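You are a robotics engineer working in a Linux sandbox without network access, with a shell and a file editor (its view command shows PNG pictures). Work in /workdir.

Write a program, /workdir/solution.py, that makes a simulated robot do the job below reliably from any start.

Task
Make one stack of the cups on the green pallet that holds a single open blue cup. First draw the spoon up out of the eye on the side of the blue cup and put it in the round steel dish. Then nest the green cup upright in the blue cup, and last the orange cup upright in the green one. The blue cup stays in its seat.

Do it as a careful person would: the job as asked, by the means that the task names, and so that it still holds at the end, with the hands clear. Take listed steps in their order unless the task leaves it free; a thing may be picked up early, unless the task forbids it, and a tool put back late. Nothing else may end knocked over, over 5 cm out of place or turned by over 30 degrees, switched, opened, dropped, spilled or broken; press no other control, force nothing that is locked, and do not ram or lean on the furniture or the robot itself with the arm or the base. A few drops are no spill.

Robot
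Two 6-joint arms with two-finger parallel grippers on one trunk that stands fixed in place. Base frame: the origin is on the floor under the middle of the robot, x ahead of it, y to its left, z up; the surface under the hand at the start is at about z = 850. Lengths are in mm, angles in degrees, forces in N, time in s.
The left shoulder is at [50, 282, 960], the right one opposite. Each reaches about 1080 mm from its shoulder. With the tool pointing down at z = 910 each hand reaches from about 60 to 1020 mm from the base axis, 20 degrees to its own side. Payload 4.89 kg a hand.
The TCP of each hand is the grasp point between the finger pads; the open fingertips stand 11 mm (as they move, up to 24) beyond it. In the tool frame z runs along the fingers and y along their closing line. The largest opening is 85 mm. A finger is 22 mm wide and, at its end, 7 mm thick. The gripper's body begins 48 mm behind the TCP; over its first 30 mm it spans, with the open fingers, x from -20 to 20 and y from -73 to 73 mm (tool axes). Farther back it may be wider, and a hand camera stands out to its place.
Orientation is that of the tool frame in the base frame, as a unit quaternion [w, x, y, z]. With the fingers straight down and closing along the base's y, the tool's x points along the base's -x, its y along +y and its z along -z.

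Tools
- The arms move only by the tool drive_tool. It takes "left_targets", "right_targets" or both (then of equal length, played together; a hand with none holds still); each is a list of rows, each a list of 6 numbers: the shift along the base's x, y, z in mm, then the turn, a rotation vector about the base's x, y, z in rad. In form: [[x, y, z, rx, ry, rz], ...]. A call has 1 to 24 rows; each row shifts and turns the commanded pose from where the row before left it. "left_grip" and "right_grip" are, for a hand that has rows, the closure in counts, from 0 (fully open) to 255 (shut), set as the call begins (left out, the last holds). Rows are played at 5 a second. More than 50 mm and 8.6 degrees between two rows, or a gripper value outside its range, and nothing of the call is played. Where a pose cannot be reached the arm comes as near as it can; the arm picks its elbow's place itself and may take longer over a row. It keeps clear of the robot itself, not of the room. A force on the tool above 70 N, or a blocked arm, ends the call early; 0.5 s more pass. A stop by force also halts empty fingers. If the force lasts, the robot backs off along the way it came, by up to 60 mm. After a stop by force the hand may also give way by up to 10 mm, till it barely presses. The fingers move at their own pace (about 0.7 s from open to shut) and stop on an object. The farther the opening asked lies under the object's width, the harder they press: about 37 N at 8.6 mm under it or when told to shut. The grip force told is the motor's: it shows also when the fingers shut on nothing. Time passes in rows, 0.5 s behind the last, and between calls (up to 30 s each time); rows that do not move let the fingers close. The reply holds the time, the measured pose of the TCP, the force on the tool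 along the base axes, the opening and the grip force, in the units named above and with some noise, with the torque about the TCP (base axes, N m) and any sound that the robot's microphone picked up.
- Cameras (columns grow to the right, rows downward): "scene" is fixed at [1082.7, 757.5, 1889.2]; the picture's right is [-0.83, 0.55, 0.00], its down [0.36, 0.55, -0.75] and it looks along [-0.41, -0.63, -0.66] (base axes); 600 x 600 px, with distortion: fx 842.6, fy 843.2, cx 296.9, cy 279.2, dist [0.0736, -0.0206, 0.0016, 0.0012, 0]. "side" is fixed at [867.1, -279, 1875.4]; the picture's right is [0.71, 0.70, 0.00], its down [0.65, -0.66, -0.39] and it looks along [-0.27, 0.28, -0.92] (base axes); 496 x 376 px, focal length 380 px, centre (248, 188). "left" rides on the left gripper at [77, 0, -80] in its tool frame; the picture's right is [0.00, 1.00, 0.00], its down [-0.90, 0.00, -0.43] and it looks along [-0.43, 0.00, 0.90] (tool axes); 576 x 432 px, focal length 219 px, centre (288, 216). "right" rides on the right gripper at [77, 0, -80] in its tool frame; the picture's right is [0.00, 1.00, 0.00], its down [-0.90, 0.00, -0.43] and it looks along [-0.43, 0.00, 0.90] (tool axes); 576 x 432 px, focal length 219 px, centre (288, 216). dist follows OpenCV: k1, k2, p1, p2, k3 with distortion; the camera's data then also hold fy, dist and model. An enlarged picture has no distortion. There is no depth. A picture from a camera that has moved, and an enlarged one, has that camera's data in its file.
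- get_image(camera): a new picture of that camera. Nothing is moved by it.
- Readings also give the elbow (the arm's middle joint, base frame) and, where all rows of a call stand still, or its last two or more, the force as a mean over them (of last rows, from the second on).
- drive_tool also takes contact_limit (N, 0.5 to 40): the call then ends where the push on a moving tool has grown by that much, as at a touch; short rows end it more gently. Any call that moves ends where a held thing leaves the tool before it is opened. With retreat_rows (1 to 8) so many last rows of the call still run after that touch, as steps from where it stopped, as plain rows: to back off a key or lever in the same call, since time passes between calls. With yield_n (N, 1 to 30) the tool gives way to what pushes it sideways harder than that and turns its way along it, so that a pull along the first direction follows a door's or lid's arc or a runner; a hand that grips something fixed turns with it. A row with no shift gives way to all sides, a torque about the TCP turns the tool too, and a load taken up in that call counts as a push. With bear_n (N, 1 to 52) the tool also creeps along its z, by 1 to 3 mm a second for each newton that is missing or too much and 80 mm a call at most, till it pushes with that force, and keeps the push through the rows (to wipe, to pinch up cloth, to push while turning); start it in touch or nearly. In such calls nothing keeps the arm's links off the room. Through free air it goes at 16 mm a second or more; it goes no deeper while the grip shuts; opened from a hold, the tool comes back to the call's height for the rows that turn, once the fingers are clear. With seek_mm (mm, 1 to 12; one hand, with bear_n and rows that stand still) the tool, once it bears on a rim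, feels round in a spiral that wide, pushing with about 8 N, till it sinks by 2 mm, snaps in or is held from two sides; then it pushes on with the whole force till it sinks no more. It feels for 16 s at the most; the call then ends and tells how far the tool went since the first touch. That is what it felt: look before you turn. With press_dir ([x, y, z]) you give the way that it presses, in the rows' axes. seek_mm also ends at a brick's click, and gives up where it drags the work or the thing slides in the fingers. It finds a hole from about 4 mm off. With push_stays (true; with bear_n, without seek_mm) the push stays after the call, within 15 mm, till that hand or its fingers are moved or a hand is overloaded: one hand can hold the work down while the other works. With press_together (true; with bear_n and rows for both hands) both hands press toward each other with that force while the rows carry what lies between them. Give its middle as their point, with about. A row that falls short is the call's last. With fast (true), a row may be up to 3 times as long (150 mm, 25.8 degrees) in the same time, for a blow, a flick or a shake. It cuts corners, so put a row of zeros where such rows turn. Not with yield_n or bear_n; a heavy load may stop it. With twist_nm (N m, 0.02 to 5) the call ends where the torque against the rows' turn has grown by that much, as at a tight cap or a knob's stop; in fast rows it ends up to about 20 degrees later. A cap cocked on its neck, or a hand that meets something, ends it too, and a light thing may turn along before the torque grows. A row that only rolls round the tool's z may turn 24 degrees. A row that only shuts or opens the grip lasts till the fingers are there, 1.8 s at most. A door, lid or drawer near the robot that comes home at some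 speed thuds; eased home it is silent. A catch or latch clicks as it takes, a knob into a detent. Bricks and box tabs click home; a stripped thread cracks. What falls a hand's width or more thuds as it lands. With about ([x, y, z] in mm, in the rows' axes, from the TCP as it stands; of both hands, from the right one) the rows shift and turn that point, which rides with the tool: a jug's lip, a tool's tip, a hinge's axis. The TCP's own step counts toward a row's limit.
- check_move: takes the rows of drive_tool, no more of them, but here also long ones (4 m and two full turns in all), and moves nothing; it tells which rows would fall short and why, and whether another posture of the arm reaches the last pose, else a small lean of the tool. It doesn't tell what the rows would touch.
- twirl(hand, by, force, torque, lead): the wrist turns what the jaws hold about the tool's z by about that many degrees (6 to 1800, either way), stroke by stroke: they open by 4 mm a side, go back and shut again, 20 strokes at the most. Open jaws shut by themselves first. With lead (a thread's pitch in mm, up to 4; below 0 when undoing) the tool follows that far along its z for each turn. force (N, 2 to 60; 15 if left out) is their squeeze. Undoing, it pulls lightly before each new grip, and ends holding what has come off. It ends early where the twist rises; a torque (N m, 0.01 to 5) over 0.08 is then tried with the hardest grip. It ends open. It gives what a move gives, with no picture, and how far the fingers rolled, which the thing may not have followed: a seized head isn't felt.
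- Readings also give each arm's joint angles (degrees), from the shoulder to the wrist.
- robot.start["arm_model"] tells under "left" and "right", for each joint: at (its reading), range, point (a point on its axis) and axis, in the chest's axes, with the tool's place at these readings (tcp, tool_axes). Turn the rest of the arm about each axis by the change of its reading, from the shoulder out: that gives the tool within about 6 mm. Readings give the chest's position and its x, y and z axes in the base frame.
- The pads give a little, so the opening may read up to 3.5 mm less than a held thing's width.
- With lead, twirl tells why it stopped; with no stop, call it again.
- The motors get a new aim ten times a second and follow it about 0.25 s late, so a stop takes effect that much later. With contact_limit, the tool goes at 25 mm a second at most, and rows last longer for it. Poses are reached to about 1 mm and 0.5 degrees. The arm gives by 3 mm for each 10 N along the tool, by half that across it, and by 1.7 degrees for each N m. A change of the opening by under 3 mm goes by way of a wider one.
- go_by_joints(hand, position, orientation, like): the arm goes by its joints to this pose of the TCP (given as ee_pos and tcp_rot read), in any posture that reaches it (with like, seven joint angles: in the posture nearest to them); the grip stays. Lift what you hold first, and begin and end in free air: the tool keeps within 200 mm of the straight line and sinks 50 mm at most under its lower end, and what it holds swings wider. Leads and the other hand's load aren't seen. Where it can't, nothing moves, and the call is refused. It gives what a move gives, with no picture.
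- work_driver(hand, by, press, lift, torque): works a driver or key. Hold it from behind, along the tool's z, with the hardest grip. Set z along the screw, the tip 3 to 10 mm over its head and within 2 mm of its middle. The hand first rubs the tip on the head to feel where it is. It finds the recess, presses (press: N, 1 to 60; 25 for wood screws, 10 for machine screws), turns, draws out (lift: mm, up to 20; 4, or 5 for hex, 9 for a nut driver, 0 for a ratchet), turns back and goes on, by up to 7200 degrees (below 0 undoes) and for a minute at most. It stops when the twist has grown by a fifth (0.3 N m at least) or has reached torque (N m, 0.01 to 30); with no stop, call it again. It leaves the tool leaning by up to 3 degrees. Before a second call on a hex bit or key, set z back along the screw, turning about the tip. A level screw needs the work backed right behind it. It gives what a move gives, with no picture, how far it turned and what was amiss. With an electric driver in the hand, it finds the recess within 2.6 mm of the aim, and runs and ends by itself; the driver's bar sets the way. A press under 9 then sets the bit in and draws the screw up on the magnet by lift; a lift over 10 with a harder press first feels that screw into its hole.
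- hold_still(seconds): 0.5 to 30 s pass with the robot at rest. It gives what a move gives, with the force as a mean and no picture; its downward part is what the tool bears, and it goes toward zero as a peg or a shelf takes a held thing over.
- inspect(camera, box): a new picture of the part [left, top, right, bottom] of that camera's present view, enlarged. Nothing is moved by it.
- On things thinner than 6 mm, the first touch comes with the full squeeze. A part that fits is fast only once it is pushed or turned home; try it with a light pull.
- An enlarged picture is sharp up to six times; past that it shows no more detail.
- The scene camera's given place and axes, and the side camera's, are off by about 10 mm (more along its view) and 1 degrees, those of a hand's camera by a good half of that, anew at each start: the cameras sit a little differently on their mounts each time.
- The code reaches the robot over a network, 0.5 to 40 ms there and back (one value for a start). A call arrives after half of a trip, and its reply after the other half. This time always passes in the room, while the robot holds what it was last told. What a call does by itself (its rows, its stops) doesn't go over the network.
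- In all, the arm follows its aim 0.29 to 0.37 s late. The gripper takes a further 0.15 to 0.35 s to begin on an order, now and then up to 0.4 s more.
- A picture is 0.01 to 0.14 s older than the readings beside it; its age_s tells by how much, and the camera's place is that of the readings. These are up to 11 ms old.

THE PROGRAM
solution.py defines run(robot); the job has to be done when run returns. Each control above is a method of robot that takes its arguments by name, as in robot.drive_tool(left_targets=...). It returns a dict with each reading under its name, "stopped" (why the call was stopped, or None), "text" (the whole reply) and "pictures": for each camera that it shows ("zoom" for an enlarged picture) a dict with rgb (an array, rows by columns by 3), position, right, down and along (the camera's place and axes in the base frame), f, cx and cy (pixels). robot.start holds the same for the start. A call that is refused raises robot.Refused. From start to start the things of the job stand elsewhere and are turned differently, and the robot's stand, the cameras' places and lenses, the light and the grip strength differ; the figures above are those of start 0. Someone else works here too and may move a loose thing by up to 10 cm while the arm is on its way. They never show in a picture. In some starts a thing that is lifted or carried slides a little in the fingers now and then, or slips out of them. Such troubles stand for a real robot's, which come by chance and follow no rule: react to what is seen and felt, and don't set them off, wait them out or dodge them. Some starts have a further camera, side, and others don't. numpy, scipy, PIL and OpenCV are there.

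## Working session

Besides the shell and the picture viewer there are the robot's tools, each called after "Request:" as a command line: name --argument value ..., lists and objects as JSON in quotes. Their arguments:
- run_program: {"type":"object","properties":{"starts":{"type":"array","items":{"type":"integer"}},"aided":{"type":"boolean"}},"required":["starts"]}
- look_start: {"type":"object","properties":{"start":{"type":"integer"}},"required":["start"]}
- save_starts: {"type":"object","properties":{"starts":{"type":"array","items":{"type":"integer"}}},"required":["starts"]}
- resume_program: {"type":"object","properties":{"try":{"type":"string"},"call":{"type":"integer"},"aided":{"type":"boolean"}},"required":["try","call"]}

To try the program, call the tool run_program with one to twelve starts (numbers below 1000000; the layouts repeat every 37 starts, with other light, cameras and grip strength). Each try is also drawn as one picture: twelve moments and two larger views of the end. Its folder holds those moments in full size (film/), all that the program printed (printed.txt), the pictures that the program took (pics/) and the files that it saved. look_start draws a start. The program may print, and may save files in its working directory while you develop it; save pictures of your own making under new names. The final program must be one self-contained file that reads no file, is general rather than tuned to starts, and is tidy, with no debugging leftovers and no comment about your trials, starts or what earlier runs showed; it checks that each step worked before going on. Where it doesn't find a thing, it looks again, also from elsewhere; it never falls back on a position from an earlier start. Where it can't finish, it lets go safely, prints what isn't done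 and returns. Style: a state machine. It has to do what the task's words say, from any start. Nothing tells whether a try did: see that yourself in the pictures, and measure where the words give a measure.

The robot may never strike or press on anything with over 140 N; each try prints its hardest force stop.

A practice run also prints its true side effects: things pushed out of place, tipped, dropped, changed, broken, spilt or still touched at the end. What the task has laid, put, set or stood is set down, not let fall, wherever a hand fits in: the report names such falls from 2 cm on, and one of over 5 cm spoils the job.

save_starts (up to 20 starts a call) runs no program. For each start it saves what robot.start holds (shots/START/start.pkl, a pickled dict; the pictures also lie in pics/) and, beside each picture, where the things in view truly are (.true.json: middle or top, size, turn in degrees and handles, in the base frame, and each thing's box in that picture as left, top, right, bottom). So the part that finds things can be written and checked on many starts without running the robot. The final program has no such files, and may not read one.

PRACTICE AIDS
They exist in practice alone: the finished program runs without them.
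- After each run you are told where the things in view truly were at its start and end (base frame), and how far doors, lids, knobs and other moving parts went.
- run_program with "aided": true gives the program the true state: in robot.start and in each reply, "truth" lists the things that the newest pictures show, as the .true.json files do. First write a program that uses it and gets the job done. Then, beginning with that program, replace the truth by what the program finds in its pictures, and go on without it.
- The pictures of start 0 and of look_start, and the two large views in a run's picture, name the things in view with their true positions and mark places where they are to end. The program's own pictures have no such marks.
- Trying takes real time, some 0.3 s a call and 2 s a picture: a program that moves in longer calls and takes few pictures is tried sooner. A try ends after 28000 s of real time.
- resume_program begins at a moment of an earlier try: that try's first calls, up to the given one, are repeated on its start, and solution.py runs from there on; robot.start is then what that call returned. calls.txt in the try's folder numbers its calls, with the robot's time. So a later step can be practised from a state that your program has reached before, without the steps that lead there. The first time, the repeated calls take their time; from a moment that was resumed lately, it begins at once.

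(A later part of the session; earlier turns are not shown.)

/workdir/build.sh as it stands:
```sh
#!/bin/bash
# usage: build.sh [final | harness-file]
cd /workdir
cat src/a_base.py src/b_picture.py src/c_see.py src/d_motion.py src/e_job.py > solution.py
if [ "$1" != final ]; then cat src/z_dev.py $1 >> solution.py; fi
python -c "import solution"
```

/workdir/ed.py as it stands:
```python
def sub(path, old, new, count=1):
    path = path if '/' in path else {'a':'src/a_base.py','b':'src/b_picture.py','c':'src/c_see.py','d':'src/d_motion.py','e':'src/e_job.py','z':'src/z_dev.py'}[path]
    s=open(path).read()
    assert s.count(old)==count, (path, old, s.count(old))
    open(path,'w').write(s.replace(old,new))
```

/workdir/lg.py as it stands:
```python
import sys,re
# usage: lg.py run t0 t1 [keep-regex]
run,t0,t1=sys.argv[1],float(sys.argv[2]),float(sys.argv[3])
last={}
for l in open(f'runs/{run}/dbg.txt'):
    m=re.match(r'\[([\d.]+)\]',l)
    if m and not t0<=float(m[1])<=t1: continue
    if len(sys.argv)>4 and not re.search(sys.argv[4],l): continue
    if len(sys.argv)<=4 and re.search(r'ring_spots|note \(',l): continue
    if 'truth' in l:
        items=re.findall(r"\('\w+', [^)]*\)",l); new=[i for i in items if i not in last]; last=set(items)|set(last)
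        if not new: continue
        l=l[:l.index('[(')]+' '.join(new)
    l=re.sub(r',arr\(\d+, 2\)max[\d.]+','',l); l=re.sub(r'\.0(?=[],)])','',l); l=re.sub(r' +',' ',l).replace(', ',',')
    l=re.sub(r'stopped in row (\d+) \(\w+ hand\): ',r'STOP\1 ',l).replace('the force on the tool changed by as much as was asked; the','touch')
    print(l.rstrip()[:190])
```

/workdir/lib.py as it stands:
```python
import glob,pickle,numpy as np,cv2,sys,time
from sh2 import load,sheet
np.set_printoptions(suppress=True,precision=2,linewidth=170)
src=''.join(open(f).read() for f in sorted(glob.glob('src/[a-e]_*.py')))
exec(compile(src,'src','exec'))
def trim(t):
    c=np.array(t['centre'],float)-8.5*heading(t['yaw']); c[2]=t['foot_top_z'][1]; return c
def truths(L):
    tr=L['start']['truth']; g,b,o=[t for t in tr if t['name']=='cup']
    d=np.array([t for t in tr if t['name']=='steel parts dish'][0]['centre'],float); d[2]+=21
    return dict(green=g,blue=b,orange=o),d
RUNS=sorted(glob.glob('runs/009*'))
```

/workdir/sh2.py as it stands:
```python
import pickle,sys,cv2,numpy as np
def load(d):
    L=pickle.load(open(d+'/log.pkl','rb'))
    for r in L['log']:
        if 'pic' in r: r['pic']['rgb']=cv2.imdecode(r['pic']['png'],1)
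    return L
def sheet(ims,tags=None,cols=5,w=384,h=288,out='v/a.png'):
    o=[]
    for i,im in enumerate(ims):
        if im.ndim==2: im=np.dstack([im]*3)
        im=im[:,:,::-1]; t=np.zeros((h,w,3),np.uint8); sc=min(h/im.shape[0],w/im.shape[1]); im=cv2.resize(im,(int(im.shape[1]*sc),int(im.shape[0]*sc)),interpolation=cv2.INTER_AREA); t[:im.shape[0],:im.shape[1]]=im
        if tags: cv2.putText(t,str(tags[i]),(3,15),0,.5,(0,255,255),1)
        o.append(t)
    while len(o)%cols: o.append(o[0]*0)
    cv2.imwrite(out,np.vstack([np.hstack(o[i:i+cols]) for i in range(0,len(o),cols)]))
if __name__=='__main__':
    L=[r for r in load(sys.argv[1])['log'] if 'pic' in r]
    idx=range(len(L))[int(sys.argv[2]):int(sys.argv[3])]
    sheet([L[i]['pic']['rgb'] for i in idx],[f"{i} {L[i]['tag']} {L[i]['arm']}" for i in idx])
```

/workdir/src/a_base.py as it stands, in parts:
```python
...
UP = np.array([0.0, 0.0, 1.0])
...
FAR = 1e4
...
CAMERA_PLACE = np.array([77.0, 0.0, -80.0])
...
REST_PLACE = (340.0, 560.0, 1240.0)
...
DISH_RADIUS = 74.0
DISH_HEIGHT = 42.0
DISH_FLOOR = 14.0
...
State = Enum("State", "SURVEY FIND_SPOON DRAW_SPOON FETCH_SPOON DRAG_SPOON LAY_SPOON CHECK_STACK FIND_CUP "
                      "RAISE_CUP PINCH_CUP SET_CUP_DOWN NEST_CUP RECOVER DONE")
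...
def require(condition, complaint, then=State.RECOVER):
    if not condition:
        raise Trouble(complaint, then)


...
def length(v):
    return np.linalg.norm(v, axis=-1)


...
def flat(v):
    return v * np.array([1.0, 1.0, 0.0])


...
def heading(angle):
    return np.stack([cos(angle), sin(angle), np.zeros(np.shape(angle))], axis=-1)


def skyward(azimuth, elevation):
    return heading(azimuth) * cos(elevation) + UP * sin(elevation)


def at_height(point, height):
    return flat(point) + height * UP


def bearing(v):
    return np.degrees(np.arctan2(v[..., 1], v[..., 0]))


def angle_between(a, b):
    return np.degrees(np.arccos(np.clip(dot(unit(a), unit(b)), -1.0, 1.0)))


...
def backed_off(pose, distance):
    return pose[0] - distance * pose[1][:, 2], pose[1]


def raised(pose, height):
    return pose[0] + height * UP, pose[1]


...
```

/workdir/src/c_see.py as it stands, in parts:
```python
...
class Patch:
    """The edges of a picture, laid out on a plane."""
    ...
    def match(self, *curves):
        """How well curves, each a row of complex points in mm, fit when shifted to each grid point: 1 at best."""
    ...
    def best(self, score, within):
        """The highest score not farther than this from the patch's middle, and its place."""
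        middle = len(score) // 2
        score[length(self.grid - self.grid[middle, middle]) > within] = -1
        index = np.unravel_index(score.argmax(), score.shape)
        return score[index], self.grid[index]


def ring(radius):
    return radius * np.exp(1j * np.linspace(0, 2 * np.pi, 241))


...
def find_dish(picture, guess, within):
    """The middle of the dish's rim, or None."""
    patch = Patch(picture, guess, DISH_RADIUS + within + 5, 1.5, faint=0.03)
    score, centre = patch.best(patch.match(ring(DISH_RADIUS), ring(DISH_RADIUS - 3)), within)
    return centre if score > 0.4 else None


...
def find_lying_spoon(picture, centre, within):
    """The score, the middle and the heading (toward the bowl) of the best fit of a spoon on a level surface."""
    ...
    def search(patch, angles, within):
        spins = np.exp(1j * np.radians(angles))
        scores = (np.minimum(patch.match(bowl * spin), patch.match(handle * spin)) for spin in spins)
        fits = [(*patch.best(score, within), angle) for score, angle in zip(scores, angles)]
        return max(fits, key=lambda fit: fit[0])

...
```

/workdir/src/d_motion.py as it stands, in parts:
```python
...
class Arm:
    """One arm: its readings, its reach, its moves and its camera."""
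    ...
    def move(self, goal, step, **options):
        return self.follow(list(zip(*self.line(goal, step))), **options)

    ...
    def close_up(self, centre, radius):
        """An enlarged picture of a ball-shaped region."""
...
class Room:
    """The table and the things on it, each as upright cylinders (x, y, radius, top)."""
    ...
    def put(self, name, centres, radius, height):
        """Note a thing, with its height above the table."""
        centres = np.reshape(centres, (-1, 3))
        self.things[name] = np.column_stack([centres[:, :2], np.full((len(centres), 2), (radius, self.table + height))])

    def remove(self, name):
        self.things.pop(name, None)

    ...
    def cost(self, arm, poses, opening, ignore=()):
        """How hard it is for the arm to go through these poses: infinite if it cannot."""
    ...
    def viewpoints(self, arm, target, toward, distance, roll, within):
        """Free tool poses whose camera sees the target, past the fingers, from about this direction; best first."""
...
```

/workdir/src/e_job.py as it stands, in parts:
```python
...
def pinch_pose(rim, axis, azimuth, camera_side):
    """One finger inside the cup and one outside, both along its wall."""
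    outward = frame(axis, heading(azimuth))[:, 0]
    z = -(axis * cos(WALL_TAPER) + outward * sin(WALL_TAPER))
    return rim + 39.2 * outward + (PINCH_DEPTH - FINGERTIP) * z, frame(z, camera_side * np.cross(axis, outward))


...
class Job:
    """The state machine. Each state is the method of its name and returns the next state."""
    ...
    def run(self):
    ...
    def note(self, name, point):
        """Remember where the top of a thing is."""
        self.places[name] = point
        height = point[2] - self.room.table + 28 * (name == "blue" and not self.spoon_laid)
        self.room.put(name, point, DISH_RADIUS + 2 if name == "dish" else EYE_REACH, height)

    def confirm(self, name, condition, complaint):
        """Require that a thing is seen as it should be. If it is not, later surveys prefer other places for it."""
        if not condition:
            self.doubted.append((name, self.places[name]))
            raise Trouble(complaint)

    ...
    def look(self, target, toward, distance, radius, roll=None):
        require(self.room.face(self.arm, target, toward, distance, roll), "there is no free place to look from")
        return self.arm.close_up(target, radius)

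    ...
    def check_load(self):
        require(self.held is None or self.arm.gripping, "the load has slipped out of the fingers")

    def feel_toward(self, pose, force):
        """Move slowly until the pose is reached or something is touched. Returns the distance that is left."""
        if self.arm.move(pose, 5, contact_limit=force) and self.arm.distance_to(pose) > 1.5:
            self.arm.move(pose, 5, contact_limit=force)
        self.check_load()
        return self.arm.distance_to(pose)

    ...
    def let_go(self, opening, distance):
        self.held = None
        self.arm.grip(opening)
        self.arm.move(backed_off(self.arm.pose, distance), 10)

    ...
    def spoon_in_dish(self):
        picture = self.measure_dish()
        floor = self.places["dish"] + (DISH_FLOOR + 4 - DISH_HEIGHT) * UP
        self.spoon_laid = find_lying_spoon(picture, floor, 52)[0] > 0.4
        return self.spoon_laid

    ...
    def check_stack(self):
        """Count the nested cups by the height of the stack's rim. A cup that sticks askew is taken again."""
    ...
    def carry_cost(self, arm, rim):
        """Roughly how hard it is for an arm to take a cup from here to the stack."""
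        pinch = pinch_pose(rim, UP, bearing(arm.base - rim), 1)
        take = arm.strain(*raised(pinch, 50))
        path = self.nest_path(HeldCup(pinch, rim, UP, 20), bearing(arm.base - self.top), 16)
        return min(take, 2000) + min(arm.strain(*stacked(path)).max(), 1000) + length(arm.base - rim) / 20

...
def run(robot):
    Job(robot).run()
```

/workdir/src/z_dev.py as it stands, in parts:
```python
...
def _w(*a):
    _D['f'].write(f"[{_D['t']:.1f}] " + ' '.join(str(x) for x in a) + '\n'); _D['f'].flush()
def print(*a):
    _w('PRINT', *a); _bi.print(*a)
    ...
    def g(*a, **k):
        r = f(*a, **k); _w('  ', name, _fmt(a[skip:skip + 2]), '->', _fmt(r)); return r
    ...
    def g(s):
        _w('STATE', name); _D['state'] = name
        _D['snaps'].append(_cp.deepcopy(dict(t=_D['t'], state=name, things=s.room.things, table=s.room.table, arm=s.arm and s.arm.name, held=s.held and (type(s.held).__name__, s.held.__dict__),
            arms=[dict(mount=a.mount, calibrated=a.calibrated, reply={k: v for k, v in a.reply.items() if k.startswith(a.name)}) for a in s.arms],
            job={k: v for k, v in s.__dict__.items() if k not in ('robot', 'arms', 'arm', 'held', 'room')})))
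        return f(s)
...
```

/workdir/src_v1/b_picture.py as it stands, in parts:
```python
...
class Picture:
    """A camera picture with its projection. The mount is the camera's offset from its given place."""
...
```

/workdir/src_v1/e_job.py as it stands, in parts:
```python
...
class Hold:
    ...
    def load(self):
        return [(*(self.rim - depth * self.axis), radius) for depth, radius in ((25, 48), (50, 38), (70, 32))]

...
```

View /workdir/v/a.png

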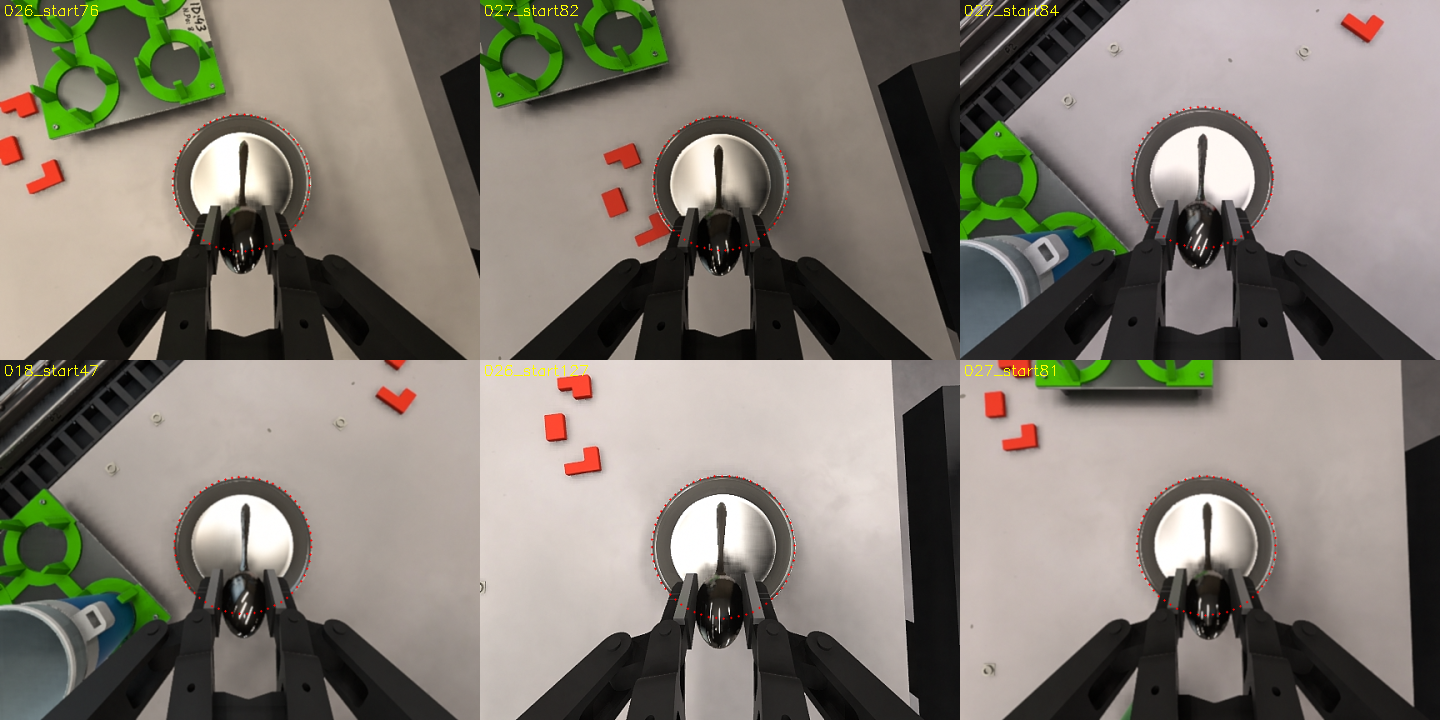

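```bash
cd /workdir; cat > t13.py <<'E'
from lib import *
import os,re
from multiprocessing import Pool
TEM={'74+71':(74,71),'73':(73,),'73.5':(73.5,),'74':(74,),'74.5':(74.5,),'75':(75,),'74.5+72':(74.5,72),'75+71':(75,71)}
def one(run):
    LL=load(run); L=LL['log']; out=[]
    for l in open(run+'/dbg.txt'):
        m=re.search(r'find_dish \(pic(\d+),\[(.*?)\]\)',l)
        if m:
            r=L[int(m[1])]; p=Picture(r['pic'],r['mount']); g=np.array(eval(m[2]))
            t=[t for t in r['truth'] if t['name']=='steel parts dish']
            if not t: continue
            d=np.array(t[0]['centre'],float); d[2]=g[2]
            row=[]
            for step in (1.5,2.2):
              patch = Patch(p, g, DISH_RADIUS + 120, step, faint=0.03)
              for k,rs in TEM.items():
                s=patch.match(*[ring(x) for x in rs]); s[length(patch.grid-g)>115]=-1
                near=length(patch.grid-d)<22
                i=np.unravel_index(np.where(near,s,-1).argmax(),s.shape)
                row.append((s[near].max(),s[~near].max(),length(patch.grid[i]-d)))
            out.append((r['tag'].startswith('lay') and 'cof' ,row,length(g-d),run))
    return out
if __name__=='__main__':
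    runs=[r for r in sorted(glob.glob('runs/018*')+glob.glob('runs/025*')+glob.glob('runs/02[67]*')) if os.path.exists(r+'/log.pkl')]
    R=sum(Pool(2).map(one,runs),[]); A=np.array([r[1] for r in R])
    for j,k in enumerate(list(TEM)*2): print(k,'true',np.percentile(A[:,j,0],[0,5,50]),'false',np.percentile(A[:,j,1],[50,95,100]),'err',np.percentile(A[:,j,2],[50,100]))
    print([(round(float(r[2])),r[3],r[0]) for r in R if r[2]>20])
E
python t13.py; grep "find_dish.*None" runs/018*/dbg.txt runs/02[567]*/dbg.txt
```

```text
74+71 true [0.4  0.42 0.72] false [0.33 0.38 0.47] err [1.67 4.55]
73 true [0.45 0.49 0.8 ] false [0.35 0.4  0.47] err [2.64 4.57]
73.5 true [0.42 0.47 0.81] false [0.36 0.4  0.47] err [1.58 4.57]
74 true [0.41 0.48 0.82] false [0.37 0.41 0.48] err [1.17 3.34]
74.5 true [0.46 0.5  0.82] false [0.36 0.41 0.49] err [1.08 2.62]
75 true [0.46 0.49 0.8 ] false [0.37 0.42 0.49] err [1.08 2.62]
74.5+72 true [0.4  0.43 0.75] false [0.34 0.39 0.47] err [1.5  3.76]
75+71 true [0.37 0.4  0.7 ] false [0.33 0.38 0.47] err [1.23 3.2 ]
74+71 true [0.47 0.51 0.85] false [0.44 0.51 0.59] err [2.46 4.55]
73 true [0.5  0.54 0.89] false [0.45 0.53 0.58] err [2.73 4.94]
73.5 true [0.48 0.53 0.88] false [0.46 0.54 0.59] err [2.52 4.94]
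74 true [0.47 0.51 0.86] false [0.46 0.54 0.59] err [2.15 4.94]
74.5 true [0.43 0.5  0.84] false [0.46 0.55 0.58] err [1.66 4.02]
75 true [0.41 0.49 0.83] false [0.47 0.55 0.59] err [1.49 4.02]
74.5+72 true [0.46 0.51 0.85] false [0.45 0.52 0.58] err [1.89 4.94]
75+71 true [0.47 0.49 0.83] false [0.44 0.51 0.58] err [1.44 4.55]
[]
runs/026_start76/dbg.txt:[74.2]    find_dish (pic14,[604.6, -446.6, 892.0]) -> None
```

```bash
cd /workdir; python - <<'E'
import glob,re,numpy as np
n=0
for f in sorted(glob.glob('runs/*/dbg.txt')):
    last=None;st=None;n+=1
    for l in open(f):
        if 'STATE' in l: st=l.split()[-1]
        m=re.search(r"\('ste', \[(.*?)\]",l)
        if m:
            p=np.array(eval(m[1]))
            if last is not None and np.linalg.norm(p-last)>10: print(f,l[:8],st,last,p)
            last=p
print(n)
E
```

```text
runs/012_start17/dbg.txt [154.7]  lay_spoon [ 459. -274.  871.] [ 418. -298.  897.]
runs/012_start17/dbg.txt [162.6]  lay_spoon [ 418. -298.  897.] [ 478. -214.  896.]
runs/012_start17/dbg.txt [196.2]  find_spoon [ 478. -214.  896.] [ 480. -220.  871.]
runs/014_start17/dbg.txt [133.8]  lay_spoon [ 459. -274.  871.] [ 372. -245.  871.]
runs/019_start12/dbg.txt [229.7]  find_spoon [ 726. -320.  871.] [ 687. -262.  871.]
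108
```

```bash
cd /workdir; python lg.py 027_start86 153 232 'go |PRINT|plan' | cut -c1-165 | grep -v "w 85" ; cat > /tmp/e2.py <<'E'
import sys; sys.path.insert(0,'/workdir')
from ed import sub
sub('c','''def find_dish(picture, guess, within):
    """The middle of the dish's rim, or None."""
    patch = Patch(picture, guess, DISH_RADIUS + within + 5, 1.5, faint=0.03)
    score, centre = patch.best(patch.match(ring(DISH_RADIUS), ring(DISH_RADIUS - 3)), within)
    return centre if score > 0.4 else None
''','''def find_dish(picture, guess, within=115):
    """The score and the middle of the best fit of the dish's rim."""
    patch = Patch(picture, guess, DISH_RADIUS + within + 5, 1.5, faint=0.03)
    return patch.best(patch.match(ring(DISH_RADIUS)), within)
''')
sub('a','DISH_RADIUS = 74.0','DISH_RADIUS = 74.5')
sub('e','640, DISH_RADIUS - 1)','640, DISH_RADIUS - 1.5)')
sub('e','''        picture = self.measure_dish()
        floor = self.places["dish"] + (DISH_FLOOR + 4 - DISH_HEIGHT) * UP
        self.spoon_laid = find_lying_spoon(picture, floor, 52)[0] > 0.4
        return self.spoon_laid

    def measure_dish(self):
        picture = self.look(self.places["dish"], UP, 280, 130)
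        centre = find_dish(picture, self.places["dish"], 50)
        self.confirm("dish", centre is not None, "the dish is not where it was")
        self.note("dish", centre)
        return picture
''','''        self.measure_dish(self.look(self.places["dish"], UP, 280, 190))
        floor = self.places["dish"] + (DISH_FLOOR + 4 - DISH_HEIGHT) * UP
        self.spoon_laid = find_lying_spoon(self.arm.close_up(floor, 130), floor, 52)[0] > 0.4
        return self.spoon_laid

    def measure_dish(self, picture):
        """Note where the picture shows the dish. Returns how far that is from where it was."""
        before = self.places["dish"]
        score, centre = find_dish(picture, before)
        self.confirm("dish", score > 0.5, "the dish is not where it was")
        self.note("dish", centre)
        return length(centre - before)
''')
sub('e','''        self.measure_dish()
        along''','''        self.measure_dish(self.look(self.places["dish"], UP, 280, 190))
        along''')
sub('e','''            centre = find_dish(arm.close_up(dish, 190), dish, 115)
            if centre is not None and length(centre - dish) > 5:
                self.note("dish", centre)
            elif self.feel_toward(raised(pose, -3), 5) < 22:
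                self.spoon_last_at = dish
                self.let_go(self.held.release, 60)
                require(self.spoon_in_dish(), "the spoon is not seen in the dish")
                return State.CHECK_STACK
            else:
                blocked.append(side)
                arm.move(above, 10)
''','''            if length(find_dish(arm.close_up(dish, 190), dish)[1] - dish) > 8:
                arm.move(raised(above, 100), 25)
                self.check_load()
                if self.measure_dish(arm.close_up(dish, 190)) > 5:
                    continue
                arm.move(above, 25)
            if self.feel_toward(raised(pose, -3), 5) < 22:
                self.spoon_last_at = dish
                self.let_go(self.held.release, 60)
                require(self.spoon_in_dish(), "the spoon is not seen in the dish")
                return State.CHECK_STACK
            blocked.append(side)
            arm.move(above, 10)
''')
E
python /tmp/e2.py; cat > t13.py <<'E'
from lib import *
import os,re
from multiprocessing import Pool
def one(run):
    LL=load(run); L=LL['log']; out=[]
    for l in open(run+'/dbg.txt'):
        m=re.search(r'find_dish \(pic(\d+),\[(.*?)\]\)',l)
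        if m:
            r=L[int(m[1])]; p=Picture(r['pic'],r['mount']); g=np.array(eval(m[2]))
            t=[t for t in r['truth'] if t['name']=='steel parts dish']
            if not t: continue
            d=np.array(t[0]['centre'],float); d[2]=g[2]
            s,c=find_dish(p,g); out.append((length(p.position-d),s,length(c-d),length(c-g)))
    return out
if __name__=='__main__':
    runs=[r for r in sorted(glob.glob('runs/018*')+glob.glob('runs/025*')+glob.glob('runs/02[67]*')) if os.path.exists(r+'/log.pkl')]
    A=np.array(sum(Pool(2).map(one,runs),[]))
    for m in (A[:,0]<250,A[:,0]>=250): print(m.sum(),np.percentile(A[m],[0,5,50,95,100],axis=0).T)
E
python t13.py
```

```text
[153.4] plan 3 of 40 open 85.0 None
[160.3] go right [588,-78,886] n 1 err [-0.1,0,0.3] post [495,11,22] w 68.4 26.9
[161.7] go right [588,-78,914] n 5 err [-0.9,1.2,-0.8] post [503,11,22] w 68.4 27.4
[165.4] go right [589,40,925] n 29 err [-1.1,-95.5,-5.7] post [574,-2,46] w 52.4 0.6 STOP8 the held thing left the tool; the commanded pose is now the
[165.4] PRINT set_cup_down: the load has slipped out of the fingers
[205.8] plan 1 of 40 open 85.0 None
[212.4] go right [555,-48,886] n 1 err [-0.1,-0.1,0.2] post [485,11,24] w 67.8 27.1
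[213.8] go right [555,-48,914] n 5 err [0.1,1,0.2] post [495,11,24] w 67.8 26.5
[222.7] go right [590,79,925] n 29 err [0.5,1.5,-0.5] post [454,55,159] w 67.8 26.5
[222.7] plan 212 of 231 open 85.0 None
[225.1] go right [590,79,878] n 11 err [-1.3,-0.1,13.2] post [453,55,159] w 66.9 26.6 STOP9 touch
42 [[166.93 180.78 194.71 210.42 211.28]
 [  0.46   0.48   0.55   0.7    0.79]
 [  0.22   0.22   1.02   2.37   2.46]
 [  0.     0.     2.12   3.35   5.41]]
90 [[262.21 268.88 279.88 289.92 296.74]
 [  0.74   0.78   0.84   0.89   0.92]
 [  0.14   0.22   1.12   2.     2.62]
 [  0.     1.5    3.35  10.06  14.77]]
```

```bash
cd /workdir; cat > h_dish.py <<'E'


# dev harness: make the program's idea of the dish wrong, as if someone had moved it
def _harness(job):
    rng = np.random.default_rng(int(abs(job.robot.start['pictures']['scene']['position'][0] * 1e4)))
    todo = {'lay_spoon', 'draw_spoon'}
    def wrap(name):
        f = getattr(job, name)
        def g():
            if name in todo:
                todo.discard(name); off = rng.uniform(40, 100) * heading(rng.uniform(0, 360))
                _w('FAKE DISH MOVE', off.round()); job.note('dish', job.places['dish'] + off)
            return f()
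        g.__name__ = name; setattr(job, name, g)
    wrap('lay_spoon'); wrap('draw_spoon')
    job.check_stack = lambda: State.DONE
    job.check_stack.__name__ = 'check_stack'
    job.run()
E
./build.sh h_dish.py
cat > t14.py <<'E'
from lib import *
LL=load('runs/027_start80'); st=dict(LL['start'])
class R: start=st
arms=[Arm(R,'left'),Arm(R,'right')]
print(arms[0].base,arms[1].base)
job=Job.__new__(Job); job.arms=arms; job.arm=arms[1]; job.held=None; job.tried=[]; job.room=Room(); job.places={}; job.spoon_laid=True
job.note('blue',np.array([800.,30,973]))
job.room.put("rail", (970 + FAR, 0, 0), FAR, 110)
for x in range(170,900,60):
    line=f'{x:4d} '
    for y in range(-480,540,60):
        rim=np.array([x,y,945.]); 
        if length(flat(rim-job.top))<110: line+='   ....'; continue
        job.room.remove('green'); job.note('green',rim)
        arm=min(arms,key=lambda a: job.carry_cost(a,rim)); job.arm=arm
        arm.reply=dict(st); other=[a for a in arms if a is not arm][0]
        job.room.remove(arm.name); job.room.put(other.name,np.multiply(REST_PLACE,(1,other.side,1)),100,800)
        middle=at_height(rim,888); inward=bearing(arm.base-middle); spread=np.interp(length(flat(arm.base-middle)),(400,750),(100,45))
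        got=[]
        for toward in skyward(inward + spread * np.array([1, -1, 1.6, -1.6, 0, 2.2, -2.2]), 45):
            if all(angle_between(toward,g)>40 for g in got):
                v=next(job.room.viewpoints(arm,middle+15*UP,toward,280,None,17),None)
                if v is not None: got.append(v[0]+v[1]@CAMERA_PLACE-middle)
            if len(got)==2: break
        top=next(job.room.viewpoints(arm,rim,UP,200,None,50),None)
        n=0
        for az,cs in product(range(0,360,30),(1,-1)):
            p=pinch_pose(rim,UP,az,cs); n+=np.isfinite(job.room.cost(arm,[backed_off(p,70),p],26,['green']))
        line+=f"  {arm.name[0]}{len(got)}{'t' if top else '-'}{n:2d}"
    print(line)
E
time python t14.py
```

```text
[ 60.1 420.1 959.9] [  60.1 -419.9  959.9]
 170   r2t 9  r2t 9  r2t10  r2t10  r2t10  r2t10  r2t 9  r2t 9  l2t10  l2t 9  l2t 9  l2t10  l2t10  l2t10  l2t10  l2t 9  l2t 9
 230   r2t13  r2t13  r2t13  r2t14  l2t 9  l2t11  l2t13  l2t14  l2t13  r2t14  r2t13  r2t11  r2t 9  l2t14  l2t13  l2t13  l2t13
 290   r2t22  r2t23  r2t22  r2t23  r2t22  r2t22  r2t23  r2t22  l2t22  l2t22  l2t23  l2t22  l2t22  l2t23  l2t22  l2t23  l2t22
 350   r2t22  r2t22  r2t22  r2t22  r2t22  r2t22  r2t23  r2t23  l2t22  l2t23  l2t23  l2t22  l2t22  l2t22  l2t22  l2t23  l2t22
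 410   r2t23  r2t22  r2t22  r2t23  r2t22  r2t22  r2t23  r2t22  l2t23  l2t22  l2t23  l2t22  l2t22  l2t23  l2t22  l2t22  l2t23
 470   r2t23  r2t22  r2t22  r2t23  r2t23  r2t22  r2t22  r2t22  l2t22  l2t22  l2t22  l2t22  l2t23  l2t23  l2t22  l2t22  l2t23
 530   r2t23  r2t22  r2t22  r2t22  r2t23  r2t22  r2t22  r2t23  l2t22  l2t23  l2t22  l2t22  l2t23  l2t22  l2t22  l2t22  l2t23
 590   r2t23  r2t22  r2t23  r2t22  r2t23  r2t22  r2t22  r2t23  l2t22  l2t23  l2t22  l2t22  l2t23  l2t22  l2t23  l2t22  l2t23
 650   r2t22  r2t22  r2t23  r2t22  r2t22  r2t23  r2t22  r2t23  l2t22  l2t23  l2t22  l2t23  l2t22  l2t22  l2t23  l2t22  l2t22
 710   r2t22  r2t22  r2t23  r2t22  r2t22  r2t23  r2t22  r2t23   ....   ....  l2t22  l2t23  l2t22  l2t22  l2t23  l2t22  l2t22
 770   r2t22  r2t23  r2t23  r2t22  r2t22  r2t23  r2t22   ....   ....   ....   ....  l2t23  l2t22  l2t22  l2t23  l2t23  l2t22
 830   r2t22  r2t23  r2t22  r2t20  r2t18  r2t15  r2t15   ....   ....   ....   ....  l2t15  l2t18  l2t20  l2t22  l2t23  l2t22
 890   r2t12  r2t13  r2t12  r2t12  r2t11  r2t11  r2t 9  r2t 8   ....   ....  l2t 9  l2t11  l2t11  l2t12  l2t12  l2t13  l2t12
real	0m46.791s
user	0m44.209s
sys	0m0.129s
```

Request:
run_program --starts '[111,112,113,121,114,125]' --aided true

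```text
start 111: the program crashed; ended at 92 s after 65 calls; force stops 0; side effects: none; picture: runs/028_start111/film.png
truly, at the start (base frame, mm): coffee spoon middle [858.0, 43.0, 942.0], turned -24.0 degrees; steel parts dish middle [657.0, -259.0, 871.0], turned 36.0 degrees; cup middle [764.0, -48.0, 898.0], turned -177.0 degrees; cup middle [866.0, 82.0, 925.0], turned -100.0 degrees; cup middle [502.0, 243.0, 898.0], turned -79.0 degrees
truly, at the end (base frame, mm): coffee spoon middle [658.0, -260.0, 867.0], turned 106.0 degrees; steel parts dish middle [657.0, -259.0, 871.0], turned 36.0 degrees; cup middle [764.0, -48.0, 898.0], turned -177.0 degrees; cup middle [865.0, 84.0, 925.0], turned -99.0 degrees; cup middle [502.0, 243.0, 898.0], turned -79.0 degrees
Not done: the green cup is not nested; the orange cup is not nested.
Traceback (most recent call last):
  File "solution.py", line 1439, in run
    finally: _pk.dump(dict(log=_D['log'], snaps=_D['snaps'], start={k: v for k, v in robot.start.items() if k != 'pictures'}), open('log.pkl', 'wb')); _D['f'].close()
             ~~~~~~~~^^^^^^^^^^^^^^^^^^^^^^^^^^^^^^^^^^^^^^^^^^^^^^^^^^^^^^^^^^^^^^^^^^^^^^^^^^^^^^^^^^^^^^^^^^^^^^^^^^^^^^^^^^^^^^^^^^^^^^^^^^^^^^^^
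AttributeError: Can't get local object '_harness.<locals>.wrap.<locals>.g'

start 112: the program crashed; ended at 383 s after 258 calls; force stops 0; side effects: none; picture: runs/028_start112/film.png
truly, at the start (base frame, mm): coffee spoon middle [844.0, -140.0, 942.0], turned -24.0 degrees; steel parts dish middle [845.0, -337.0, 871.0], turned -13.0 degrees; cup middle [497.0, -266.0, 898.0], turned 24.0 degrees; cup middle [852.0, -101.0, 925.0], turned -100.0 degrees; cup middle [598.0, 174.0, 898.0], turned -150.0 degrees
truly, at the end (base frame, mm): coffee spoon middle [858.0, -395.0, 887.0], turned 88.0 degrees; steel parts dish middle [845.0, -337.0, 871.0], turned -13.0 degrees; cup middle [497.0, -266.0, 898.0], turned 24.0 degrees; cup middle [852.0, -100.0, 925.0], turned -101.0 degrees; cup middle [598.0, 174.0, 898.0], turned -150.0 degrees; lid stopper middle [529.0, 735.0, 872.0], turned to 0.0 degrees (shut 0.0, open 80.0)
truly, parts that move: lid stopper turns from 0 (shut) to 80 (open) degrees: 0 at the start, 0 to 0 on the way, 0 at the end
lay_spoon: the dish is not where it was
find_spoon: the dish is not where it was
find_spoon: the dish is not where it was
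fetch_spoon: the hand has no room at the spoon's bowl
fetch_spoon: the hand has no room at the spoon's bowl
fetch_spoon: the hand has no room at the spoon's bowl
fetch_spoon: the hand has no room at the spoon's bowl
fetch_spoon: the hand has no room at the spoon's bowl
fetch_spoon: the hand has no room at the spoon's bowl
fetch_spoon: the hand has no room at the spoon's bowl
Not done: the spoon is not in the dish; the green cup is not nested; the orange cup is not nested.
Traceback (most recent call last):
  File "solution.py", line 1439, in run
    finally: _pk.dump(dict(log=_D['log'], snaps=_D['snaps'], start={k: v for k, v in robot.start.items() if k != 'pictures'}), open('log.pkl', 'wb')); _D['f'].close()
             ~~~~~~~~^^^^^^^^^^^^^^^^^^^^^^^^^^^^^^^^^^^^^^^^^^^^^^^^^^^^^^^^^^^^^^^^^^^^^^^^^^^^^^^^^^^^^^^^^^^^^^^^^^^^^^^^^^^^^^^^^^^^^^^^^^^^^^^^
AttributeError: Can't get local object '_harness.<locals>.wrap.<locals>.g'

start 113: the program crashed; ended at 92 s after 65 calls; force stops 0; side effects: none; picture: runs/028_start113/film.png
truly, at the start (base frame, mm): coffee spoon middle [894.0, -115.0, 942.0], turned -24.0 degrees; steel parts dish middle [603.0, -447.0, 871.0], turned 171.0 degrees; cup middle [483.0, -157.0, 898.0], turned 172.0 degrees; cup middle [902.0, -76.0, 925.0], turned -100.0 degrees; cup middle [444.0, -6.0, 898.0], turned -116.0 degrees
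truly, at the end (base frame, mm): coffee spoon middle [602.0, -446.0, 867.0], turned 76.0 degrees; steel parts dish middle [603.0, -447.0, 871.0], turned 171.0 degrees; cup middle [483.0, -157.0, 898.0], turned 172.0 degrees; cup middle [903.0, -74.0, 925.0], turned -101.0 degrees; cup middle [444.0, -6.0, 898.0], turned -116.0 degrees
Not done: the green cup is not nested; the orange cup is not nested.
Traceback (most recent call last):
  File "solution.py", line 1439, in run
    finally: _pk.dump(dict(log=_D['log'], snaps=_D['snaps'], start={k: v for k, v in robot.start.items() if k != 'pictures'}), open('log.pkl', 'wb')); _D['f'].close()
             ~~~~~~~~^^^^^^^^^^^^^^^^^^^^^^^^^^^^^^^^^^^^^^^^^^^^^^^^^^^^^^^^^^^^^^^^^^^^^^^^^^^^^^^^^^^^^^^^^^^^^^^^^^^^^^^^^^^^^^^^^^^^^^^^^^^^^^^^
AttributeError: Can't get local object '_harness.<locals>.wrap.<locals>.g'

start 121: the program crashed; ended at 130 s after 84 calls; force stops 0; side effects: none; picture: runs/028_start121/film.png
truly, at the start (base frame, mm): coffee spoon middle [844.0, 75.0, 942.0], turned -24.0 degrees; steel parts dish middle [804.0, -41.0, 873.0], turned 7.0 degrees; cup middle [375.0, 105.0, 898.0], turned 81.0 degrees; cup middle [852.0, 114.0, 925.0], turned -100.0 degrees; cup middle [543.0, 190.0, 898.0], turned 47.0 degrees
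truly, at the end (base frame, mm): coffee spoon middle [805.0, -38.0, 869.0], turned 138.0 degrees; steel parts dish middle [804.0, -41.0, 873.0], turned 7.0 degrees; cup middle [375.0, 105.0, 898.0], turned 81.0 degrees; cup middle [852.0, 116.0, 925.0], turned -100.0 degrees; cup middle [543.0, 190.0, 898.0], turned 47.0 degrees; lid stopper middle [528.0, 685.0, 872.0], turned to 0.0 degrees (shut 0.0, open 80.0); cup lid middle [519.0, 704.0, 860.0], turned 110.0 degrees
truly, parts that move: lid stopper turns from 0 (shut) to 80 (open) degrees: 0 at the start, 0 to 0 on the way, 0 at the end; rail carriage slides from 0 (shut) to 300 (open) mm: 0 at the start, 0 to 0 on the way, 0 at the end
Not done: the green cup is not nested; the orange cup is not nested.
Traceback (most recent call last):
  File "solution.py", line 1439, in run
    finally: _pk.dump(dict(log=_D['log'], snaps=_D['snaps'], start={k: v for k, v in robot.start.items() if k != 'pictures'}), open('log.pkl', 'wb')); _D['f'].close()
             ~~~~~~~~^^^^^^^^^^^^^^^^^^^^^^^^^^^^^^^^^^^^^^^^^^^^^^^^^^^^^^^^^^^^^^^^^^^^^^^^^^^^^^^^^^^^^^^^^^^^^^^^^^^^^^^^^^^^^^^^^^^^^^^^^^^^^^^^
AttributeError: Can't get local object '_harness.<locals>.wrap.<locals>.g'

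start 114: the program crashed; ended at 88 s after 64 calls; force stops 0; side effects: none; picture: runs/028_start114/film.png
truly, at the start (base frame, mm): coffee spoon middle [679.0, -7.0, 942.0], turned -24.0 degrees; steel parts dish middle [446.0, -271.0, 871.0], turned -67.0 degrees; cup middle [362.0, 17.0, 898.0], turned -21.0 degrees; cup middle [687.0, 32.0, 925.0], turned -100.0 degrees; cup middle [412.0, 367.0, 898.0], turned 112.0 degrees
truly, at the end (base frame, mm): coffee spoon middle [447.0, -272.0, 867.0], turned 87.0 degrees; steel parts dish middle [446.0, -271.0, 871.0], turned -67.0 degrees; cup middle [362.0, 17.0, 898.0], turned -21.0 degrees; cup middle [686.0, 34.0, 925.0], turned -101.0 degrees; cup middle [412.0, 367.0, 898.0], turned 112.0 degrees; cup lid middle [469.0, 703.0, 860.0], turned 110.0 degrees
Not done: the green cup is not nested; the orange cup is not nested.
Traceback (most recent call last):
  File "solution.py", line 1439, in run
    finally: _pk.dump(dict(log=_D['log'], snaps=_D['snaps'], start={k: v for k, v in robot.start.items() if k != 'pictures'}), open('log.pkl', 'wb')); _D['f'].close()
             ~~~~~~~~^^^^^^^^^^^^^^^^^^^^^^^^^^^^^^^^^^^^^^^^^^^^^^^^^^^^^^^^^^^^^^^^^^^^^^^^^^^^^^^^^^^^^^^^^^^^^^^^^^^^^^^^^^^^^^^^^^^^^^^^^^^^^^^^
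AttributeError: Can't get local object '_harness.<locals>.wrap.<locals>.g'

start 125: the program crashed; ended at 87 s after 64 calls; force stops 0; side effects: none; picture: runs/028_start125/film.png
truly, at the start (base frame, mm): coffee spoon middle [794.0, -82.0, 942.0], turned -24.0 degrees; steel parts dish middle [426.0, -337.0, 871.0], turned 38.0 degrees; cup middle [741.0, -208.0, 898.0], turned -41.0 degrees; cup middle [802.0, -43.0, 925.0], turned -100.0 degrees; cup middle [640.0, 95.0, 898.0], turned -73.0 degrees
truly, at the end (base frame, mm): coffee spoon middle [426.0, -335.0, 867.0], turned 69.0 degrees; steel parts dish middle [426.0, -337.0, 871.0], turned 38.0 degrees; cup middle [741.0, -208.0, 898.0], turned -41.0 degrees; cup middle [802.0, -41.0, 925.0], turned -101.0 degrees; cup middle [640.0, 95.0, 898.0], turned -73.0 degrees; lid stopper middle [478.0, 685.0, 872.0], turned to 0.0 degrees (shut 0.0, open 80.0); cup lid middle [469.0, 704.0, 860.0], turned 110.0 degrees
truly, parts that move: lid stopper turns from 0 (shut) to 80 (open) degrees: 0 at the start, 0 to 0 on the way, 0 at the end
Not done: the green cup is not nested; the orange cup is not nested.
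Traceback (most recent call last):
  File "solution.py", line 1439, in run
    finally: _pk.dump(dict(log=_D['log'], snaps=_D['snaps'], start={k: v for k, v in robot.start.items() if k != 'pictures'}), open('log.pkl', 'wb')); _D['f'].close()
             ~~~~~~~~^^^^^^^^^^^^^^^^^^^^^^^^^^^^^^^^^^^^^^^^^^^^^^^^^^^^^^^^^^^^^^^^^^^^^^^^^^^^^^^^^^^^^^^^^^^^^^^^^^^^^^^^^^^^^^^^^^^^^^^^^^^^^^^^
AttributeError: Can't get local object '_harness.<locals>.wrap.<locals>.g'
```

```bash
cd /workdir; grep -h -E "FAKE|find_dish" runs/028_start1{11,13,21,14,25}/dbg.txt | cut -c1-110 | head -40; python lg.py 028_start112 40 200 'FAKE|find_dish|PRINT|STATE|STOP|note \(dish|find_lying|plan|truth' | cut -c1-150 | head -50; ls runs/028_start112/pics | sed -n 1,200p | grep png | tr '\n' ' ' | cut -c1-900
```

```text
[53.0] FAKE DISH MOVE [-36.  58.   0.]
[56.0]    find_dish (pic13,[614.7, -193.6, 892.0]) -> (0.77,[658.2, -259.6, 892.0])
[67.1] FAKE DISH MOVE [38. 28.  0.]
[71.9]    find_dish (pic14,[696.1, -231.8, 892.0]) -> (0.60,[657.1, -258.8, 892.0])
[73.6]    find_dish (pic15,[696.1, -231.8, 892.0]) -> (0.52,[657.1, -258.8, 892.0])
[76.0]    find_dish (pic16,[657.1, -258.8, 892.0]) -> (0.57,[657.1, -258.8, 892.0])
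[86.9]    find_dish (pic17,[657.1, -258.8, 892.0]) -> (0.74,[657.1, -258.8, 892.0])
[52.6] FAKE DISH MOVE [23. 74.  0.]
[55.6]    find_dish (pic13,[628.9, -372.5, 892.0]) -> (0.82,[603.4, -447.5, 892.0])
[67.5] FAKE DISH MOVE [-53. -15.   0.]
[72.8]    find_dish (pic14,[550.5, -463.0, 892.0]) -> (0.52,[601.5, -448.0, 892.0])
[74.5]    find_dish (pic15,[550.5, -463.0, 892.0]) -> (0.55,[601.5, -446.5, 892.0])
[76.9]    find_dish (pic16,[601.5, -446.5, 892.0]) -> (0.54,[603.0, -448.0, 892.0])
[87.7]    find_dish (pic17,[601.5, -446.5, 892.0]) -> (0.86,[603.0, -446.5, 892.0])
[52.2] FAKE DISH MOVE [46. 62.  0.]
[56.0]    find_dish (pic13,[842.4, 25.8, 892.0]) -> (0.76,[803.4, -41.7, 892.0])
[103.1] FAKE DISH MOVE [ 10. -55.   0.]
[107.7]    find_dish (pic19,[813.1, -96.9, 892.0]) -> (0.51,[804.1, -39.9, 892.0])
[109.6]    find_dish (pic20,[813.1, -96.9, 892.0]) -> (0.56,[804.1, -39.9, 892.0])
[112.0]    find_dish (pic21,[804.1, -39.9, 892.0]) -> (0.62,[804.1, -41.4, 892.0])
[123.2]    find_dish (pic22,[804.1, -39.9, 892.0]) -> (0.82,[802.6, -41.4, 892.0])
[47.3] FAKE DISH MOVE [-59. -70.   0.]
[50.7]    find_dish (pic13,[388.4, -337.5, 892.0]) -> (0.83,[445.4, -270.0, 892.0])
[63.4] FAKE DISH MOVE [-41.  24.   0.]
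[68.0]    find_dish (pic14,[404.7, -246.0, 892.0]) -> (0.66,[443.7, -271.5, 892.0])
[70.0]    find_dish (pic15,[404.7, -246.0, 892.0]) -> (0.65,[443.7, -271.5, 892.0])
[72.4]    find_dish (pic16,[443.7, -271.5, 892.0]) -> (0.57,[443.7, -271.5, 892.0])
[83.4]    find_dish (pic17,[443.7, -271.5, 892.0]) -> (0.83,[443.7, -271.5, 892.0])
[46.5] FAKE DISH MOVE [ 4. 84.  0.]
[49.9]    find_dish (pic13,[431.4, -252.6, 892.0]) -> (0.79,[426.9, -338.1, 892.0])
[62.9] FAKE DISH MOVE [ 23. -70.   0.]
[68.2]    find_dish (pic14,[449.6, -408.0, 892.0]) -> (0.55,[427.1, -336.0, 892.0])
[70.0]    find_dish (pic15,[449.6, -408.0, 892.0]) -> (0.51,[427.1, -336.0, 892.0])
[72.5]    find_dish (pic16,[427.1, -336.0, 892.0]) -> (0.53,[427.1, -337.5, 892.0])
[83.5]    find_dish (pic17,[427.1, -336.0, 892.0]) -> (0.86,[425.6, -337.5, 892.0])
[41.2] truth 10 ('cof',[844,-140,942],-24,90) ('ste',[845,-337,871],-13,0) ('cup',[497,-266,898],24,0) ('cup',[852,-101,925],-100,0) ('cup',[598,174,8
[48.4] FAKE DISH MOVE [-53. -1. 0.]
[48.4] note (dish,[796,-337.3,892]) -> None
[48.4] STATE draw_spoon
[52.5] find_dish (pic13,[796,-337.3,892]) -> (0.83,[844,-335.8,892])
[52.5] note (dish,[844,-335.8,892]) -> None
[55.3] plan 13 of 4 open 44 35
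[64.7] FAKE DISH MOVE [ 12. -59. 0.]
[64.7] note (dish,[855.5,-394.5,892]) -> None
[64.7] STATE lay_spoon
[68.5] plan 22 of 13 open 45 90
[68.5] truth 14 ('cof',[854,-391,954],89,152) ('cup',[852,-100,925],-101,0)
[68.5] find_dish (pic14,[855.5,-394.5,892]) -> (0.54,[845,-336,892])
[70.2] truth 15 ('cof',[854,-389,1052],89,152)
[70.2] find_dish (pic15,[855.5,-394.5,892]) -> (0.38,[854,-324,892])
[70.2] PRINT lay_spoon: the dish is not where it was
[70.2] STATE recover
[83.5] STATE survey
[102.8] note (dish,[950.4,-24.3,892.6]) -> None
[102.8] STATE find_spoon
[113.3] truth 22 ('cof',[857,-394,887],89,153)
[113.3] find_dish (pic22,[950.4,-24.3,892.6]) -> (0.38,[953.4,-40.8,892.6])
[113.3] PRINT find_spoon: the dish is not where it was
[113.3] STATE recover
[113.3] STATE survey
[134.8] note (dish,[840.9,-20.3,892.6]) -> None
[134.8] STATE find_spoon
[144.8] find_dish (pic29,[840.9,-20.3,892.6]) -> (0.32,[864.9,-131.3,892.6])
[144.8] PRINT find_spoon: the dish is not where it was
[144.8] STATE recover
[144.8] STATE survey
[165.9] note (dish,[844.9,-332.6,892.6]) -> None
[165.9] STATE find_spoon
[175.4] find_dish (pic36,[844.9,-332.6,892.6]) -> (0.79,[843.4,-335.6,892.6])
[175.4] note (dish,[843.4,-335.6,892.6]) -> None
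[175.4] find_lying_spoon (pic37,[843.4,-335.6,868.6]) -> (0.26,[791.4,-319.6,868.6],69)
[189.8] find_lying_spoon (pic40,[855.5,-358.1,854.6]) -> (0.67,[854.7,-397.3,854.6],89)
[194.4] find_lying_spoon (pic41,[854.7,-397.3,854.6]) -> (0.61,[857.1,-394.9,854.6],90)
[194.4] STATE fetch_spoon
[194.4] PRINT fetch_spoon: the hand has no room at the spoon's bowl
[194.4] STATE drag_spoon
[197.7] plan 1073 of 60 open 0 [29.6,-63.4,0]
000_left.png 000_right.png 000_scene.png 000_side.png 006_left.png 009_left.png 015_right.png 019_right.png 020_scene.png 021_side.png 025_zoom.png 028_zoom.png 032_zoom.png 036_zoom.png 039_zoom.png 042_zoom.png 046_zoom.png 050_zoom.png 062_zoom.png 064_zoom.png 074_right.png 077_right.png 083_left.png 087_left.png 088_scene.png 089_side.png 095_zoom.png 100_right.png 103_right.png 109_left.png 112_left.png 113_scene.png 114_side.png 120_zoom.png 124_right.png 128_right.png 133_left.png 137_left.png 138_scene.png 139_side.png 145_zoom.png 146_zoom.png 149_zoom.png 153_zoom.png 156_right.png 159_zoom.png 167_zoom.png 168_zoom.png 172_zoom.png 175_zoom.png 178_right.png 182_zoom.png 190_zoom.png 191_zoom.png 194_zoom.png 197_zoom.png 201_right.png 204_zoom.png 213_zoom.png 214_zoom.png 217_zoom.png 220_zoom.png 224_right.png 227_zoom.png 235_zoom.png 236_zoom.png 239_zoom.png 242_zoom.pn
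```

```bash
cd /workdir; python - <<'E'
from sh2 import *
import glob
fs=['runs/028_start112/pics/062_zoom.png','runs/028_start112/pics/064_zoom.png','runs/028_start112/pics/159_zoom.png']
sheet([cv2.imread(f)[:,:,::-1] for f in fs],[f[-12:] for f in fs],cols=3,w=480,h=360)
E
```

```text
(no output)
```

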